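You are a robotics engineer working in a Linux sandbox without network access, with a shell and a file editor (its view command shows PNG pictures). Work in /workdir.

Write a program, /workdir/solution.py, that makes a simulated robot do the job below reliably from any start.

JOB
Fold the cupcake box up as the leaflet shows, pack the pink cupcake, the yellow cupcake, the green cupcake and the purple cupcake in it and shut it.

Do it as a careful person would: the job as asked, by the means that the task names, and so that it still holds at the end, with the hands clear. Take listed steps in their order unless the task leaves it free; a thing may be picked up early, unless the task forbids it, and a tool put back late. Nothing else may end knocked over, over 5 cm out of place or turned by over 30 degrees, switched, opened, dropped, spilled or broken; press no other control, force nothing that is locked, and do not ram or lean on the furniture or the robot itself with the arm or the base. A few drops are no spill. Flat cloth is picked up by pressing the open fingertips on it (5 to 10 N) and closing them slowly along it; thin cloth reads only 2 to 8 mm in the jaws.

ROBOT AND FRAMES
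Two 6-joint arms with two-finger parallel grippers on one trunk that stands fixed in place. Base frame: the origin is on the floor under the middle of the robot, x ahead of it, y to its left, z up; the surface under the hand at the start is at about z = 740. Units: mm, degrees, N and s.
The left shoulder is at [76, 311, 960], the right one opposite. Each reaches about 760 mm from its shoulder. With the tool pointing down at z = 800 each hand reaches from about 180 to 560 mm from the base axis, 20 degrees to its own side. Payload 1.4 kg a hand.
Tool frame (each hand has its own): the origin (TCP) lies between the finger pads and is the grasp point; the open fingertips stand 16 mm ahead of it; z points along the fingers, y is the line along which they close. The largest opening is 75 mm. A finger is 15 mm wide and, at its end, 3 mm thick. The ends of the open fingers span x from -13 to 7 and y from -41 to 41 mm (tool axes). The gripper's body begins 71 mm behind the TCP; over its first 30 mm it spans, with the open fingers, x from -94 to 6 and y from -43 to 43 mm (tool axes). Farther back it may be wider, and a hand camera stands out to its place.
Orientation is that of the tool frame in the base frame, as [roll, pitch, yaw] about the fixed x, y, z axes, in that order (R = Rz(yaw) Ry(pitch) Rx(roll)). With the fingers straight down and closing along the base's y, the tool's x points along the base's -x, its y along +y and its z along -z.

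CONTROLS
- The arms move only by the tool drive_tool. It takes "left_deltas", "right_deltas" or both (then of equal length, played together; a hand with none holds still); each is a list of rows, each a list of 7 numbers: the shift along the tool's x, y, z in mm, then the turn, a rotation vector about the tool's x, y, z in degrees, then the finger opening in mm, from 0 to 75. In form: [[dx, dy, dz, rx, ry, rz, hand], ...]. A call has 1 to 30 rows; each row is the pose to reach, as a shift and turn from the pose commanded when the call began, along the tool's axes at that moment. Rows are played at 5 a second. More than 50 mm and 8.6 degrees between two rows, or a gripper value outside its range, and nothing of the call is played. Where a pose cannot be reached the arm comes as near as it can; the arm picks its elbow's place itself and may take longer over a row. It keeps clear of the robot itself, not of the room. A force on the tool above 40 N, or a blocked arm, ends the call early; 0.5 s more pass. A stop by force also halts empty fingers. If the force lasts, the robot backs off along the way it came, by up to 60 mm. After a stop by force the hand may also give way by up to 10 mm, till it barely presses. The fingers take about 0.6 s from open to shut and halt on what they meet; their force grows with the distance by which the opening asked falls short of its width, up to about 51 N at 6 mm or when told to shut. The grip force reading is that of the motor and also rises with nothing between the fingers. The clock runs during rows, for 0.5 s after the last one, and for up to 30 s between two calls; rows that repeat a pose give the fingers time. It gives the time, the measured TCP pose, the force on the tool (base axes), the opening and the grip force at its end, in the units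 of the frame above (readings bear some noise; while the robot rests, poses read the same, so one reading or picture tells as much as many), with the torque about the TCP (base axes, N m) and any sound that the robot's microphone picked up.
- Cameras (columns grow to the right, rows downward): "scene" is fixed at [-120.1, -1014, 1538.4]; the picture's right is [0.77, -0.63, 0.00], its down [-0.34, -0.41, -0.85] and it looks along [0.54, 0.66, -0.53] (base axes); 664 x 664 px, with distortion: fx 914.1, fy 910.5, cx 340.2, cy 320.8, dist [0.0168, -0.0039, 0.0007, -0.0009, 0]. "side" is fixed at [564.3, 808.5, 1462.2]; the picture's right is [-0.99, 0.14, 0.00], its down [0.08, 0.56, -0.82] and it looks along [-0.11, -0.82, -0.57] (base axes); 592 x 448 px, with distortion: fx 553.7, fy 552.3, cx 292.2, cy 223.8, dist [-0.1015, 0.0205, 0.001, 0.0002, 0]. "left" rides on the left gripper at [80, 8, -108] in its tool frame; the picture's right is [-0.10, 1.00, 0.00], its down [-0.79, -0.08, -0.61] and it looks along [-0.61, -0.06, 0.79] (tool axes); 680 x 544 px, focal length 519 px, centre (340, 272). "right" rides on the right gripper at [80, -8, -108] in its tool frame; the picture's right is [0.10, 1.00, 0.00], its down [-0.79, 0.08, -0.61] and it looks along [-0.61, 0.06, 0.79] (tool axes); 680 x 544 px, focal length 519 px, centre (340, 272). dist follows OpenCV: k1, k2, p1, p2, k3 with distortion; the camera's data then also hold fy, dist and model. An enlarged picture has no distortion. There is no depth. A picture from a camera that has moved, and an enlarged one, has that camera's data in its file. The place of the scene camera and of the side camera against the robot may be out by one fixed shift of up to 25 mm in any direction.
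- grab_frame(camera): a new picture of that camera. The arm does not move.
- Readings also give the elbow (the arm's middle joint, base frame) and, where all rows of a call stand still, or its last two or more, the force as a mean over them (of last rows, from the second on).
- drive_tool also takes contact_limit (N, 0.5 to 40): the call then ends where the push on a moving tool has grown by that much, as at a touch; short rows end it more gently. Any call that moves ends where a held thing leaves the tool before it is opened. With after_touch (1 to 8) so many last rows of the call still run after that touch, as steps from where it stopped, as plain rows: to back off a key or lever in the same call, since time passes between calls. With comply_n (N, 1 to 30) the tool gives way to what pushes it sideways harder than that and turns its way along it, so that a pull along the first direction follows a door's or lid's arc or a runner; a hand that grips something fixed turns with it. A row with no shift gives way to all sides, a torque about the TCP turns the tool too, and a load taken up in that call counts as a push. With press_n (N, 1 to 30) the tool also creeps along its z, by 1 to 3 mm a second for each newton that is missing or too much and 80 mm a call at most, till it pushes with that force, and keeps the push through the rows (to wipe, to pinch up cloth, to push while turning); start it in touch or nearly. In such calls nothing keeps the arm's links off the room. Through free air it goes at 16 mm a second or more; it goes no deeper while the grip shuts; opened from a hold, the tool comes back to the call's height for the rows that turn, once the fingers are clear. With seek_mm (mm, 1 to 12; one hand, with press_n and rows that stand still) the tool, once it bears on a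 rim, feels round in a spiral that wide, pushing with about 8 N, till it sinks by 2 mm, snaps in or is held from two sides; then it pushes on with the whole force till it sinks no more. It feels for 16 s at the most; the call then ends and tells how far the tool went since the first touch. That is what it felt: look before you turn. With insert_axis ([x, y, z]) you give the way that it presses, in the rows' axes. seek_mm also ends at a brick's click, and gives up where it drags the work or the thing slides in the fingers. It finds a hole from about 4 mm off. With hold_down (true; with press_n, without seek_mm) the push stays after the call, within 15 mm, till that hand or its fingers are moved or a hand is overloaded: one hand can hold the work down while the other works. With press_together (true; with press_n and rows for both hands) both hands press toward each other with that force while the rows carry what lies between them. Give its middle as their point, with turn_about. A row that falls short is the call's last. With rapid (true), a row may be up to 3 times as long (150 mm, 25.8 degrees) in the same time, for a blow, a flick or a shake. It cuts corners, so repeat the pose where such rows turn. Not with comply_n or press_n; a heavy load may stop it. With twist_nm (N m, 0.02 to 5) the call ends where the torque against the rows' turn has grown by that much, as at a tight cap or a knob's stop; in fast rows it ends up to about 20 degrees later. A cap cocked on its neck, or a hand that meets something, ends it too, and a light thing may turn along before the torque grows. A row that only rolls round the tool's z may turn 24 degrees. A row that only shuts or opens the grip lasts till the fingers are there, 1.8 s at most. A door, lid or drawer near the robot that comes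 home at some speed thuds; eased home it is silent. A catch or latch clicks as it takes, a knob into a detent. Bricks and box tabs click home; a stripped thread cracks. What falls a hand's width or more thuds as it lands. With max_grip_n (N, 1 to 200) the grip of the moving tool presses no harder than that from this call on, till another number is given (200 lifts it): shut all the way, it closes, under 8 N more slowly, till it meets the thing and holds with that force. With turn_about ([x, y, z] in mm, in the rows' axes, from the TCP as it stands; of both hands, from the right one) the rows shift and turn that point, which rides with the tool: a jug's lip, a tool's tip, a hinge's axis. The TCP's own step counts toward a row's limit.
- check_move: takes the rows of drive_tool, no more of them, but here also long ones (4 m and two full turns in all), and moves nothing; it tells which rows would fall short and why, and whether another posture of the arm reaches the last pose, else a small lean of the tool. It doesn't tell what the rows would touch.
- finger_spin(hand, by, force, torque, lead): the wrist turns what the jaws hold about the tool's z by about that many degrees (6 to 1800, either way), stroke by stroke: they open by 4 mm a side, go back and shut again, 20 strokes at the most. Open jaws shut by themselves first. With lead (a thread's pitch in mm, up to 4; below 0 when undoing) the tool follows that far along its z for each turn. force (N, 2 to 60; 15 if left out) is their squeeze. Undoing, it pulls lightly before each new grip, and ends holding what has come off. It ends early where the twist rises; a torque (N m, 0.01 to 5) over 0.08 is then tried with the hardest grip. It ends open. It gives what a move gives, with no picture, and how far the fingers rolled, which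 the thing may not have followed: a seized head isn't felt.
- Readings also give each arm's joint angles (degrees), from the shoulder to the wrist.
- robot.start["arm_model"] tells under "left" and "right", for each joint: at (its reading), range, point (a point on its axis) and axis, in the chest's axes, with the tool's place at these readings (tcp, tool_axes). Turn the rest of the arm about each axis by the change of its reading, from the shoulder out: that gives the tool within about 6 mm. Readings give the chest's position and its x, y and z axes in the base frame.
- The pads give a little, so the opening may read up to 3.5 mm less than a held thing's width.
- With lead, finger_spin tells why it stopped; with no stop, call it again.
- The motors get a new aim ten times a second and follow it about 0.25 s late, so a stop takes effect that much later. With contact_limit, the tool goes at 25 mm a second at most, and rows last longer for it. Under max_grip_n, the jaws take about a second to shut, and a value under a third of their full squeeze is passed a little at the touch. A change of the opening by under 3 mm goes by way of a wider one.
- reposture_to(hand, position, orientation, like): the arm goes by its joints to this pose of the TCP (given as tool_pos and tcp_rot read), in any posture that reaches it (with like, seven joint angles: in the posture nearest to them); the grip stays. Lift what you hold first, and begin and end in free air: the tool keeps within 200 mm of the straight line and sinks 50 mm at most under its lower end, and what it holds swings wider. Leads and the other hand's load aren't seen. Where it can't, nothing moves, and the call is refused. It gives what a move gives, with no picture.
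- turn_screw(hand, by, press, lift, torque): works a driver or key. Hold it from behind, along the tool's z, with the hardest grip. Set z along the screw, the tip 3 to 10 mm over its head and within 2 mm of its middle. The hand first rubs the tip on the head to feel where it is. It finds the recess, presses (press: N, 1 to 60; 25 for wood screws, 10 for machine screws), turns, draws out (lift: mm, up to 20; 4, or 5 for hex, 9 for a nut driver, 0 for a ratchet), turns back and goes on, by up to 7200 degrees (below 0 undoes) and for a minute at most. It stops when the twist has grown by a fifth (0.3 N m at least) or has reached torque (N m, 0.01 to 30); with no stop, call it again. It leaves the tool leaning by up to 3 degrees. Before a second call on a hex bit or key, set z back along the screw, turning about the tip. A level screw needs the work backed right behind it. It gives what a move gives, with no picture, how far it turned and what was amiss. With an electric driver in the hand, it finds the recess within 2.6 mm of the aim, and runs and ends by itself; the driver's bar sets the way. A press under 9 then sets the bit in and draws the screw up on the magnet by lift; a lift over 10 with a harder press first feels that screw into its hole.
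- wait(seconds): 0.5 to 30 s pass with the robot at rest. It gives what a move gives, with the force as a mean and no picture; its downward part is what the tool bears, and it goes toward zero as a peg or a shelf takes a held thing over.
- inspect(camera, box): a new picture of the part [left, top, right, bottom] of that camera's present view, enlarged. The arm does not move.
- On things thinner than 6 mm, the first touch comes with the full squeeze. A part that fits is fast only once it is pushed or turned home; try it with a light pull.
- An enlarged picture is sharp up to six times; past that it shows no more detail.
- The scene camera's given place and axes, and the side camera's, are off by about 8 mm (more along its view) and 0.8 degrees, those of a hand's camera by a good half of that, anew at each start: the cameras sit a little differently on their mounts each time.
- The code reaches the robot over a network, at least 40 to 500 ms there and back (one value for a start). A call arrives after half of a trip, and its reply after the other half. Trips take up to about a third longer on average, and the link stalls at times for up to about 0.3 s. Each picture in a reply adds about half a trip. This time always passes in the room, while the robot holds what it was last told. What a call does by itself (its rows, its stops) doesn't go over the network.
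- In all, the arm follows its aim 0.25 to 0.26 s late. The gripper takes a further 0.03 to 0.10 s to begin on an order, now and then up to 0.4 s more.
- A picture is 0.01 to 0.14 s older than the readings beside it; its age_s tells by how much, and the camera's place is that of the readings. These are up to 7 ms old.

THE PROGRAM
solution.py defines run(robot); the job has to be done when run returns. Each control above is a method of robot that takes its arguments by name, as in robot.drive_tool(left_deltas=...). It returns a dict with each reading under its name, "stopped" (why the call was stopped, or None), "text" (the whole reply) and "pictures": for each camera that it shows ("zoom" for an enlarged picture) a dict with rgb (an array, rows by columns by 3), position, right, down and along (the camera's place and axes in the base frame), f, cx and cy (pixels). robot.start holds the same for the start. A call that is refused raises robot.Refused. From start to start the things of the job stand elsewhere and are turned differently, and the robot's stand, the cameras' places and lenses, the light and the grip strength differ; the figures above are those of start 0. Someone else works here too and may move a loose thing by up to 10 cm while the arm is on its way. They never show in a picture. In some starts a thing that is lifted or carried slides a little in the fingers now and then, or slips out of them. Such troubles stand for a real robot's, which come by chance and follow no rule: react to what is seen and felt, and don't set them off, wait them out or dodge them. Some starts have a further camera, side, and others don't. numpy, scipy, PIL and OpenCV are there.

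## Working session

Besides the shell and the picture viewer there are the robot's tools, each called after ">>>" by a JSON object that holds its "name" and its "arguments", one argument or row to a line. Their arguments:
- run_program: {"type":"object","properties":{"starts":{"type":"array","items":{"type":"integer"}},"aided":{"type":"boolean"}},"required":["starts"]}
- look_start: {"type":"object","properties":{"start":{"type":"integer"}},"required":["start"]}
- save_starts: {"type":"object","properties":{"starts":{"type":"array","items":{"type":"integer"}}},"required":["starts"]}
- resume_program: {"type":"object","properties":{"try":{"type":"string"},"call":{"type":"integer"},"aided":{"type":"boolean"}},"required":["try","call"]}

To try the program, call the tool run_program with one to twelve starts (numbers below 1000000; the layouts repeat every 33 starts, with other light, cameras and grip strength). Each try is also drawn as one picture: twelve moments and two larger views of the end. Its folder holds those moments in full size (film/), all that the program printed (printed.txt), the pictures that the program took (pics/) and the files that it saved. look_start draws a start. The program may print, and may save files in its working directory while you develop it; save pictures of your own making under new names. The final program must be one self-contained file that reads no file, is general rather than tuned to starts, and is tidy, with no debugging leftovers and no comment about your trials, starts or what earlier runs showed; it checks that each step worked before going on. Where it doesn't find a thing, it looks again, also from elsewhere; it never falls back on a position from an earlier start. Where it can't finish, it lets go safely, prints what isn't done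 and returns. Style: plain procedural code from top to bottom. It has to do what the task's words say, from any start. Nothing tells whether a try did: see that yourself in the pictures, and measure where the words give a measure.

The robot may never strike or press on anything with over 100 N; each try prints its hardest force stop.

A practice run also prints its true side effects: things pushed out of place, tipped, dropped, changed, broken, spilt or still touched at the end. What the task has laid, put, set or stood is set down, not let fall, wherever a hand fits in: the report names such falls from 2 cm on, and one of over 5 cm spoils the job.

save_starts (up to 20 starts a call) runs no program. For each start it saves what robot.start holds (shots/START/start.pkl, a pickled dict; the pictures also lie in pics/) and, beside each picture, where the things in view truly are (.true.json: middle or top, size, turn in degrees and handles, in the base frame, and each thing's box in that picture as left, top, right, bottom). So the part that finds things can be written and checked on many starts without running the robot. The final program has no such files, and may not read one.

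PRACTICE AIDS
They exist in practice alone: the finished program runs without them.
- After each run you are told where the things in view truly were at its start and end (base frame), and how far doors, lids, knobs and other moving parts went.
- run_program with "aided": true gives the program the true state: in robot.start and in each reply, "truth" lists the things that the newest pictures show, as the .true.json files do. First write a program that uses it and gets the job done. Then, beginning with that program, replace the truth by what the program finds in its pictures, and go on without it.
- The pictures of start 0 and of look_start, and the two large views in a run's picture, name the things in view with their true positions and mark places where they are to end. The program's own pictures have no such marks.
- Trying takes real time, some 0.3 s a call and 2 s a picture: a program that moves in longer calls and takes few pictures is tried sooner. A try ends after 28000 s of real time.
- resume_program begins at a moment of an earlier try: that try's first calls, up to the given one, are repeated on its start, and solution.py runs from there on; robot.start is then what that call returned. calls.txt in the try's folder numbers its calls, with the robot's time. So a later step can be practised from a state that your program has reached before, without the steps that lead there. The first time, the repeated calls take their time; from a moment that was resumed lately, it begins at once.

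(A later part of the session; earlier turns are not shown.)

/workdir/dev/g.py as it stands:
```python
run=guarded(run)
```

```bash
cd /workdir; ls; wc -l src/*.py dev/*.py; cat mk.sh sl.sh
```

```text
__pycache__
dev
geo.py
mk.sh
mont.py
pics
runs
shots
sl.sh
solution.py
src
start0
summ.py
topv.py
   141 src/a_kin.py
    50 src/b_box.py
   163 src/c_arm.py
   216 src/d_see.py
   138 src/e_plan.py
   325 src/f_act.py
    11 dev/base0.py
    22 dev/col.py
    29 dev/e1.py
    34 dev/e10.py
    20 dev/e11.py
     8 dev/e12.py
    29 dev/e13.py
     5 dev/e14.py
    26 dev/e15.py
     9 dev/e16.py
    27 dev/e2.py
    12 dev/e3.py
    14 dev/e4.py
    32 dev/e5.py
    14 dev/e6.py
    32 dev/e7.py
    20 dev/e8.py
     7 dev/e9.py
    26 dev/feas.py
    23 dev/feas2.py
    29 dev/feas3.py
     1 dev/g.py
    54 dev/h.py
   106 dev/kin.py
    12 dev/off.py
     3 dev/t.py
    15 dev/t1.py
    13 dev/t2.py
    14 dev/t3.py
     6 dev/t4.py
     7 dev/t5.py
    31 dev/t_cal.py
    50 dev/t_cm.py
    44 dev/t_cm2.py
    30 dev/t_cm3.py
    16 dev/t_find.py
    15 dev/t_kin.py
    19 dev/v1.py
    46 dev/v2.py
    25 dev/v3.py
    42 dev/v4.py
    48 dev/x.py
   272 dev/x_act.py
    49 dev/x_cal.py
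   120 dev/xlib.py
  2500 total
#!/bin/bash
cd /workdir; cat src/[a-f]*.py dev/h.py "$@" dev/g.py > solution.py; python -m py_compile solution.py
#!/bin/bash
cd /workdir; d=$(ls -d runs/* | tail -${2:-1} | head -1); cat $d/log.txt | sed 's/\.0\b//g; s/\. / /g; s/\.\]/]/g; s/  */ /g; s/, /,/g; s/\[ /[/g; s/-0\b\([] ]\)/0\1/g' | cut -c1-${1:-170}
```

```bash
cd /workdir; cat src/a_kin.py src/b_box.py src/c_arm.py
```

```text
import math

import cv2
import numpy as np
from scipy import ndimage
from scipy.optimize import least_squares
from scipy.spatial.transform import Rotation

TABLE_Z = 740.0
X, Y, UP = np.eye(3)
SIDE = {"left": 1.0, "right": -1.0}
OTHER = {"left": "right", "right": "left"}


# ---------------------------------------------------------------- poses

def unit(v):
    v = np.asarray(v, float)
    return v / np.linalg.norm(v)


def rot(vector):
    """Rotation matrix of a rotation vector given in degrees."""
    return cv2.Rodrigues(np.radians(np.asarray(vector, float)))[0]


def rot_vector(R):
    return np.degrees(Rotation.from_matrix(R).as_rotvec())


def pose(R, p):
    T = np.zeros(np.shape(R)[:-2] + (4, 4))
    T[..., :3, :3], T[..., :3, 3], T[..., 3, 3] = R, p, 1.0
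    return T


def shift(d):
    return pose(np.eye(3), d)


def turn(point, vector):
    """The turn by a rotation vector about an axis through the point."""
    R = rot(vector)
    return pose(R, np.asarray(point, float) - R @ np.asarray(point, float))


def inverse(T):
    return pose(T[:3, :3].T, -T[:3, :3].T @ T[:3, 3])


def apply(T, points):
    return np.asarray(points, float) @ T[:3, :3].T + T[:3, 3]


def between(A, B, t):
    return pose(A[:3, :3] @ rot(t * rot_vector(A[:3, :3].T @ B[:3, :3])), A[:3, 3] * (1 - t) + B[:3, 3] * t)


def wrap(angle):
    return (angle + 180.0) % 360.0 - 180.0


def sin(angle):
    return math.sin(math.radians(angle))


def cos(angle):
    return math.cos(math.radians(angle))


def heading(angle):
    return X * cos(angle) + Y * sin(angle)


def bearing(v):
    return math.degrees(math.atan2(v[1], v[0]))


def tool(tip, along, camera):
    """The tool pose with the fingertips at tip, pointing along, and the camera on the given side."""
    z = unit(along)
    x = unit(np.asarray(camera, float) - z * (z @ camera))
    return pose(np.stack([x, np.cross(z, x), z], 1), np.asarray(tip, float) - 16.0 * z)


def tip_of(T):
    return T[..., :3, 3] + 16.0 * T[..., :3, 2]


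# ---------------------------------------------------------------- the arms' geometry

LOW = np.array([-148.0, -88.0, 2.0, -88.0, 2.0, -118.0])
HIGH = np.array([173.0, 118.0, 175.0, 88.0, 178.0, 118.0])


def shoulder(hand):
    return np.array([60.0, 300.0 * SIDE[hand], 960.0])


def joint_angles(hand, T):
    """Joint angles (elbow up) for a tool pose or an array of them; the elbow is straight where out of reach."""
    s = SIDE[hand]
    x, z = T[..., :3, 0], T[..., :3, 2]
    w = T[..., :3, 3] - 166.2 * z - 44.2 * x - shoulder(hand)
    azimuth = np.arctan2(w[..., 1], w[..., 0])
    radial = np.stack([np.cos(azimuth), np.sin(azimuth), 0 * azimuth], -1)
    pitch = np.arctan2((z * radial).sum(-1), z[..., 2]) % (2 * np.pi)
    r = np.hypot(w[..., 0], w[..., 1]) - 20.0 - 74.0 * np.sin(pitch)
    h = w[..., 2] - 74.0 * np.cos(pitch)
    elbow = np.arccos(np.clip((r * r + h * h - 264.0 ** 2 - 252.2 ** 2) / (2 * 264.0 * 252.2), -1, 1))
    lean = np.arctan2(r, h) - np.arctan2(252.2 * np.sin(elbow), 264.0 + 252.2 * np.cos(elbow))
    elbow = elbow + np.radians(13.75)
    swing = np.arcsin(np.clip((z * np.cross(UP, radial)).sum(-1), -1, 1))
    x0 = np.cos(pitch)[..., None] * radial - np.sin(pitch)[..., None] * UP
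    roll = np.arctan2((x * np.cross(z, x0)).sum(-1), (x * x0).sum(-1))
    return np.degrees(np.stack([-s * azimuth, lean, elbow, pitch - lean - elbow, s * swing + np.pi / 2, -s * roll], -1))


def chain(hand, q):
    """The tool pose for joint angles (or an array of them), with a point on each joint's axis and the axes."""
    s = SIDE[hand]
    q = np.moveaxis(np.radians(q), -1, 0)[..., None]
    radial = X * np.cos(q[0]) - s * Y * np.sin(q[0])
    lateral = Y * np.cos(q[0]) + s * X * np.sin(q[0])

    def leaning(angle):
        return radial * np.sin(angle) + UP * np.cos(angle)

    pitch, swing, roll = q[1] + q[2] + q[3], s * (q[4] - np.pi / 2), -s * q[5]
    root = shoulder(hand) + 20.0 * radial
    elbow = root + 264.0 * leaning(q[1])
    wrist = elbow + 252.2 * leaning(q[1] + q[2] - np.radians(13.75))
    swivel = wrist + 74.0 * leaning(pitch)
    x0 = leaning(pitch + np.pi / 2)
    y0 = lateral * np.cos(swing) - leaning(pitch) * np.sin(swing)
    z = leaning(pitch) * np.cos(swing) + lateral * np.sin(swing)
    x = x0 * np.cos(roll) + y0 * np.sin(roll)
    y = y0 * np.cos(roll) - x0 * np.sin(roll)
    return (pose(np.stack([x, y, z], -1), swivel + 166.2 * z + 44.2 * x),
            np.stack([root - 20.0 * radial, root, elbow, wrist, swivel, swivel], -2),
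            np.stack([0 * z - s * UP, lateral, lateral, lateral, -s * x0, -s * z], -2))


# ---------------------------------------------------------------- the box

CARD = 3.0


def box_panels():
    """Each panel's parent, a point of its crease, the way out from the crease and its outline, as it lies flat."""
    def symmetric(half):
        return half + [(-x, y) for x, y in half[::-1]]

    panels = {
        "base": (None, (0, 0), X, symmetric([(76.5, -81.5), (76.5, 81.5)])),
        "front": ("base", (0, -81.5), -Y, symmetric([(74.1, -134.7), (74.1, -81.5)])),
        "rim": ("front", (0, -134.7), -Y, symmetric([(74.1, -141.4), (74.1, -134.7)])),
        "inner": ("rim", (0, -141.4), -Y, symmetric([(24, -193.7), (26, -196.7), (58, -196.7), (60, -193.7),
                                                     (71.2, -193.7), (74.1, -141.4)])),
        "back": ("base", (0, 81.5), Y, symmetric([(74.1, 81.5), (74.1, 134.8)])),
        "lid": ("back", (0, 134.8), Y, symmetric([(72, 134.8), (72, 288)])),
        "flap": ("lid", (0, 288), Y, symmetric([(67.8, 288), (55.9, 333.5)]))}
    ear = [(80, 78), (128.1, 78), (128.1, 119), (118.3, 138.7), (80, 138.7)]
    wing = [(72, 140.8), (82, 143.2), (91, 149.4), (99.6, 159.2), (108.2, 172), (117.5, 190), (117.5, 264), (72, 282)]
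    for name, s in (("right", 1), ("left", -1)):
        def mirrored(outline, t=1):
            return [(s * x, t * y) for x, y in outline][::s * t]

        panels[name + " side"] = ("base", (s * 76.5, 0), s * X, mirrored([(76.5, -78), (130, -78), (130, 78), (76.5, 78)]))
        panels[name + " front ear"] = (name + " side", (s * 104, -78), -Y, mirrored(ear, -1))
        panels[name + " back ear"] = (name + " side", (s * 104, 78), Y, mirrored(ear))
        panels[name + " wing"] = ("lid", (s * 72, 227), s * X, mirrored(wing))
    return {name: {"parent": parent, "crease": np.array([*point, CARD / 2]), "out": out, "axis": np.cross(out, UP),
                   "outline": np.array([(x, y, CARD / 2) for x, y in outline])}
            for name, (parent, point, out, outline) in panels.items()}


PANELS = box_panels()


def place_pose(place):
    """The pose of the box's base for a place (x, y, turn) on the table."""
    return pose(rot(UP * place[2]), [place[0], place[1], TABLE_Z])


def folded(name, angles):
    """The pose that takes a panel from lying flat to where these crease angles put it."""
    panel = PANELS[name]
    if panel["parent"] is None:
        return np.eye(4)
    return folded(panel["parent"], angles) @ turn(panel["crease"], panel["axis"] * angles.get(name, 0.0))


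# ---------------------------------------------------------------- moving the arms

STIFFNESS = np.array([80.0, 80.0, 80.0, 10.0, 10.0, 10.0])  # N m per radian
OPEN = 75.0
NO_FORCE = np.zeros(3)
ARM = {}


class Trouble(Exception):
    """A step did not go as it should."""


def step(T, opening, force=NO_FORCE, finger=0.0):
    """A tool pose and opening, with the force to exert at the tips' middle or (finger +-1) at one tip."""
    return T, float(opening), np.asarray(force, float), float(finger)


def moved(B, steps):
    return [step(B @ T, opening, B[:3, :3] @ force, finger) for T, opening, force, finger in steps]


def read_pose(reading, hand):
    R = Rotation.from_euler("xyz", reading[hand + "_tcp_rot"], degrees=True).as_matrix()
    return pose(R, reading[hand + "_tool_pos"])


def camera_pose(picture):
    return pose(np.stack([picture["right"], picture["down"], picture["along"]], 1), picture["position"])


def start_arms(robot):
    for hand in SIDE:
        T = read_pose(robot.start, hand)
        mount = inverse(T) @ camera_pose(robot.start["pictures"][hand])
        ARM[hand] = {"aim": T, "step": step(T, OPEN), "reading": robot.start, "offsets": np.zeros(6),
                     "base": np.eye(4), "given mount": mount, "mount": mount, "fingers": None}


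def joints_at(hand, T):
    return joint_angles(hand, inverse(ARM[hand]["base"]) @ T)


def corrected(hand, T):
    """The true pose for a pose as it is read."""
    return ARM[hand]["base"] @ chain(hand, joint_angles(hand, T) + ARM[hand]["offsets"])[0]


# Balls (tool x, y, z) that cover the camera and the gripper, and the radii of these and of the arm's balls.
HULL = np.array([[88.0, 0.0, -118.0], [-44.0, 0.0, -115.0], [-80.0, 55.0, -80.0], [-80.0, -55.0, -80.0],
                 [-5.0, 35.0, -80.0], [-5.0, -35.0, -80.0], [-12.0, 0.0, -40.0]])
RADII = np.array([28.0, 42.0, 20.0, 20.0, 16.0, 16.0, 22.0, 58.0, 42.0, 48.0, 36.0, 42.0, 58.0, 42.0])


def arm_balls(hand, q):
    """The middles of the balls that cover an arm, from the hand to the shoulder."""
    T, points, axes = chain(hand, q)
    root, elbow, wrist, swivel = (points[..., i, :] for i in range(1, 5))
    knee = elbow * 0.75 + wrist * 0.25 + np.cross(wrist - elbow, axes[..., 2, :]) * 0.18
    links = [swivel + 38.0 * SIDE[hand] * axes[..., 4, :], swivel, wrist * 1.05 - elbow * 0.05, (wrist + knee) / 2,
             knee, elbow, elbow * 0.6 + root * 0.4]
    hull = HULL @ np.swapaxes(T[..., :3, :3], -1, -2) + T[..., None, :3, 3]
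    return np.concatenate([hull, np.stack(links, -2)], -2)


def joint_margin(hand, q):
    """How far joint angles are from their limits (degrees), and the arm from the robot's shoulder plate (in 2 mm)."""
    balls = arm_balls(hand, q)[..., :10, :]
    plate = np.hypot(np.maximum(balls[..., 0] - 165.0, 0.0), np.maximum(balls[..., 2] - 920.0, 0.0)) - RADII[:10]
    return np.minimum(np.minimum(q - LOW, HIGH - q).min(-1), np.minimum(q[..., 2] - 26.0, plate.min(-1)) / 2)


def reach_margin(hand, T):
    q = joints_at(hand, T)
    return np.minimum(joint_margin(hand, q), (arm_balls(hand, q)[..., 2] - RADII - TABLE_Z).min(-1))


def arms_gap(left, right):
    """The least distance between the arms, for two sets of their balls."""
    distances = np.linalg.norm(left.reshape(-1, len(RADII), 1, 1, 3) - right.reshape(-1, len(RADII), 3), axis=-1)
    return (distances - RADII[:, None, None] - RADII).min()


def tool_pose(hand):
    return corrected(hand, read_pose(ARM[hand]["reading"], hand))


def jaw_gap(hand):
    return ARM[hand]["reading"][hand + "_opening"]


def give(hand, target):
    """How far each joint gives way under the force of a step (or of arrays of steps)."""
    T, opening, force, finger = target
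    T, points, axes = chain(hand, joints_at(hand, T))
    contact = tip_of(T) + T[..., :3, 1] * np.asarray(finger * opening / 2)[..., None]
    return np.degrees((np.cross(axes, contact[..., None, :] - points) * force[..., None, :]).sum(-1) / 1000.0 / STIFFNESS)


def aim_for(hand, target):
    """The pose to command: the joints are springs, so a force is asked for by aiming beyond the contact."""
    return chain(hand, joints_at(hand, target[0]) + give(hand, target) - ARM[hand]["offsets"])[0]


def blend(a, b, t):
    return step(between(a[0], b[0], t), *(u * (1 - t) + v * t for u, v in zip(a[1:], b[1:])))


def drive_together(robot, plans, pace=1.0, rest=0, **options):
    """Takes each hand through its steps; pace 1 is as fast as rows may go, and rest rows follow at the end."""
    rows = [{hand: (ARM[hand]["aim"], ARM[hand]["step"]) for hand in plans}]
    for targets in zip(*plans.values()):
        last = rows[-1]
        moves = [inverse(last[hand][0]) @ aim_for(hand, target) for hand, target in zip(plans, targets)]
        size = max(max(np.linalg.norm(D[:3, 3]) / 42.0, np.linalg.norm(rot_vector(D[:3, :3])) / 7.2) for D in moves)
        count = math.ceil(max(size, 0.01) / pace)
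        for i in range(count):
            steps = {hand: blend(last[hand][1], target, (i + 1) / count) for hand, target in zip(plans, targets)}
            rows.append({hand: (aim_for(hand, steps[hand]), steps[hand]) for hand in plans})
    rows += [rows[-1]] * rest
    for first in range(1, len(rows), 24):
        part = rows[first:first + 24]
        for hand in plans:
            deltas = [(inverse(ARM[hand]["aim"]) @ row[hand][0], row[hand][1][1]) for row in part]
            options[hand + "_deltas"] = [[*D[:3, 3].tolist(), *rot_vector(D[:3, :3]).tolist(), opening] for D, opening in deltas]
            ARM[hand]["aim"], ARM[hand]["step"] = part[-1][hand]
        reading = robot.drive_tool(**options)
        for arm in ARM.values():
            arm["reading"] = reading
        if reading["stopped"] or "would meet" in reading["text"] or "out of reach" in reading["text"]:
            for hand, arm in ARM.items():
                arm["aim"], arm["step"] = read_pose(reading, hand), step(tool_pose(hand), arm["step"][1])
            raise Trouble("an arm was held up: %s" % (reading["stopped"] or "it fell short"))


def drive(robot, hand, steps, pace=1.0, rest=0, **options):
    drive_together(robot, {hand: steps}, pace, rest, **options)


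def raised(T, height):
    return shift(UP * max(0.0, TABLE_Z + height - tip_of(T)[2])) @ T


def route(hand, start, end, height):
    """Poses from start up to a height, across by the joints, and to above end."""
    a, b = joints_at(hand, raised(start, height)), joints_at(hand, raised(end, height))
    count = max(1, math.ceil(np.abs(b - a).max() / 20.0))
    return [raised(ARM[hand]["base"] @ chain(hand, a + (b - a) * i / count)[0], height) for i in range(count + 1)]


def travel(robot, hand, target, height=120.0):
    T, opening = ARM[hand]["step"][:2]
    poses = route(hand, T, target[0], height)
    drive(robot, hand, [step(poses[0], opening)] + [step(P, target[1]) for P in poses[1:]] + [target])


def parked(hand):
    return step(tool([300.0, 430.0 * SIDE[hand], 1010.0], -UP, heading(180.0 - 20.0 * SIDE[hand])), OPEN)


def park(robot, hand):
    travel(robot, hand, parked(hand))
```

```bash
cd /workdir; cat src/e_plan.py
```

```text
# ---------------------------------------------------------------- choosing where and how to work

# A motion is a list of phases, a phase a list of steps, all in the frame of the box's base.
# A task is a list of the motions that one hand could do, or two such lists: the worker's and the helper's.

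BOX = {"place": None, "angles": {}}
MAP = {}
GOOD = 8.0


def map_value(name, points):
    return sample(MAP[name], ((points[..., :2] - MAP_CORNER) / MAP_CELL)[..., ::-1], -50.0)


def stacked(motions):
    rows = [[s for phase in motion for s in phase] for motion in motions]
    return [np.array([[s[i] for s in row] for row in rows]) for i in range(4)] + [sum(map(len, motions[0][:5]))]


def ease(hand, stack, B):
    """For each motion, how far it stays from all that limits the arm, and the balls of the arm along it."""
    T, force = B @ stack[0], stack[2] @ B[:3, :3].T
    q = joints_at(hand, T)
    margin = np.minimum(q - LOW, HIGH - q).min((-1, -2))
    margin = np.minimum(margin, (q[..., 2].min(-1) - 26.0) / 2)
    balls = np.zeros((len(q), 2 * q.shape[1], len(RADII), 3))
    near = margin > 0
    if near.any():
        q, bend = q[near], give(hand, (T[near], stack[1][near], force[near], stack[3][near]))
        q = np.concatenate([q, q + bend - ARM[hand]["offsets"]], 1)
        balls[near] = arm_balls(hand, q)
        true = balls[near][:, :T.shape[1]]
        room = np.minimum(true[..., 2] - TABLE_Z, map_value("tall", true) + 0.4 * (true[..., 2] - TABLE_Z) - 20.0) - RADII
        strain = np.abs(bend).max((-1, -2))
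        margin[near] = np.min([joint_margin(hand, q).min(-1), room.min((-1, -2)), 4.0 * (15.0 - strain)], axis=0).clip(max=16.0) - 0.1 * strain
    return margin, balls[:, np.arange(balls.shape[1]) % T.shape[1] < stack[4]]


def best_way(stacks, B, workers):
    """The margin, the worker and the motion of each hand that suit a task best with the box at B."""
    best = (-99.0, None, None)
    for worker in workers:
        margin, balls = ease(worker, stacks[0], B)
        if len(stacks) == 1 or margin.max() <= max(best[0], 0.0):
            best = max(best, (margin.max() - 50.0 * (len(stacks) - 1), worker, [margin.argmax()]), key=lambda way: way[0])
            continue
        other, other_balls = ease(OTHER[worker], stacks[1], B)
        for i in np.argsort(-margin)[:6]:
            for j in np.argsort(-other):
                if min(margin[i], other[j]) <= max(best[0], 0.0):
                    break
                gap = arms_gap(balls[i], other_balls[j]) / 3.0 - 10.0
                best = max(best, (min(margin[i], other[j], gap), worker, [i, j]), key=lambda way: way[0])
    return best


def box_points(angles, names=PANELS):
    return np.vstack([apply(folded(name, angles), PANELS[name]["outline"]) for name in names])


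def box_room(places, resting=np.zeros((0, 3))):
    """For each place, how far the box is from other things, and it and the resting points from the table's edge."""
    places = np.asarray(places, float)
    turns = np.exp(1j * np.radians(places[..., 2:]))

    def at(points):
        spots = (points[:, 0] + 1j * points[:, 1]) * turns + places[..., :1] + 1j * places[..., 1:2]
        return np.stack([spots.real, spots.imag], -1)

    points = at(np.vstack([box_points(BOX["angles"]), [[x, y, 0] for x in (-72, 0, 72) for y in range(-50, 300, 40)]]))
    reach = 570.0 - np.hypot(places[..., 0] - 60.0, np.abs(places[..., 1]) - 300.0)
    return np.min([map_value("clear", points).min(-1) - 15.0, points[..., 0].min(-1) - 130.0, reach,
                   map_value("table", at(np.vstack([resting, [[-30, -20, 0], [30, -20, 0], [0, 110, 0]]]))).min(-1) - 10.0], axis=0)


GRID_CORNER, GRID_STEP = np.array([240.0, -480.0, 0.0]), np.array([40.0, 40.0, 15.0])
GRID = np.indices((11, 22, 24)).transpose(1, 2, 3, 0) * GRID_STEP + GRID_CORNER


def way_length(a, b):
    return np.linalg.norm((b - a) * [1, 1, 3], axis=-1)


def way_to(goal, room):
    """The places through which the box can slide to the goal, with one corner at most; None if there is no way."""
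    here = BOX["place"]

    def free(a, b, shares):
        cells = (a[..., None, :] + (b - a)[..., None, :] * shares[:, None] - GRID_CORNER) / GRID_STEP
        cells[..., 2] %= 24
        return ndimage.map_coordinates(room, np.moveaxis(cells, -1, 0), order=1, mode="nearest").min(-1)

    least = min(free(here, here, np.zeros(1)) - 2.0, 0.0)
    corners = np.vstack([here, GRID[room[..., :24] > 0]])
    corners[:, 2] = here[2] + wrap(corners[:, 2] - here[2])
    goals = np.column_stack([np.tile(goal[:2], (len(corners), 1)), corners[:, 2] + wrap(goal[2] - corners[:, 2])])
    shares = np.linspace(0.0, 1.0, 13)
    good = np.minimum(free(here, corners, shares), free(corners, goals, shares)) >= least
    if not good.any():
        return None
    i = np.where(good, way_length(here, corners) + way_length(corners, goals) + 100.0 * (np.arange(len(good)) > 0), np.inf).argmin()
    return [corners[i], goals[i]]


def best_place(tasks, resting):
    """The way to the nearest place where each of these tasks is easy; None if there is none."""
    here = BOX["place"]
    stacks = [[stacked(motions) for motions in task] for task in tasks]
    room = box_room(GRID).clip(max=30.0)
    room = np.concatenate([room, room[..., :1]], -1)
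    places = np.vstack([here, GRID[box_room(GRID, resting) > 0]])
    places[:, 2] = here[2] + wrap(places[:, 2] - here[2])
    costs = way_length(here, places) / 120.0 + 2.0
    costs[0] = 0.0 if box_room(here, resting) > -10 else 50.0
    best = (-30.0, None)
    for i in np.argsort(costs):
        if 12.0 - costs[i] < best[0]:
            break
        merit = 12.0
        for stack in stacks:
            if merit - costs[i] > best[0] and merit > 0:
                merit = min(merit, best_way(stack, place_pose(places[i]), SIDE)[0])
        if merit > 2.0 and merit - costs[i] > best[0]:
            way = way_to(places[i], room) if i else []
            best = best if way is None else (merit - costs[i], way)
    return best[1]


def prepare(task, workers=SIDE):
    """The worker and the motions, in the robot's frame, for a task with the box where it is."""
    B = place_pose(BOX["place"])
    margin, worker, chosen = best_way([stacked(motions) for motions in task], B, workers)
    log("   way", worker, [int(i) for i in chosen or []], "margin %.0f" % margin)
    if margin < 0:
        raise Trouble("the box is out of reach")
    return (worker, *([moved(B, phase) for phase in motions[i]] for motions, i in zip(task, chosen)))
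```

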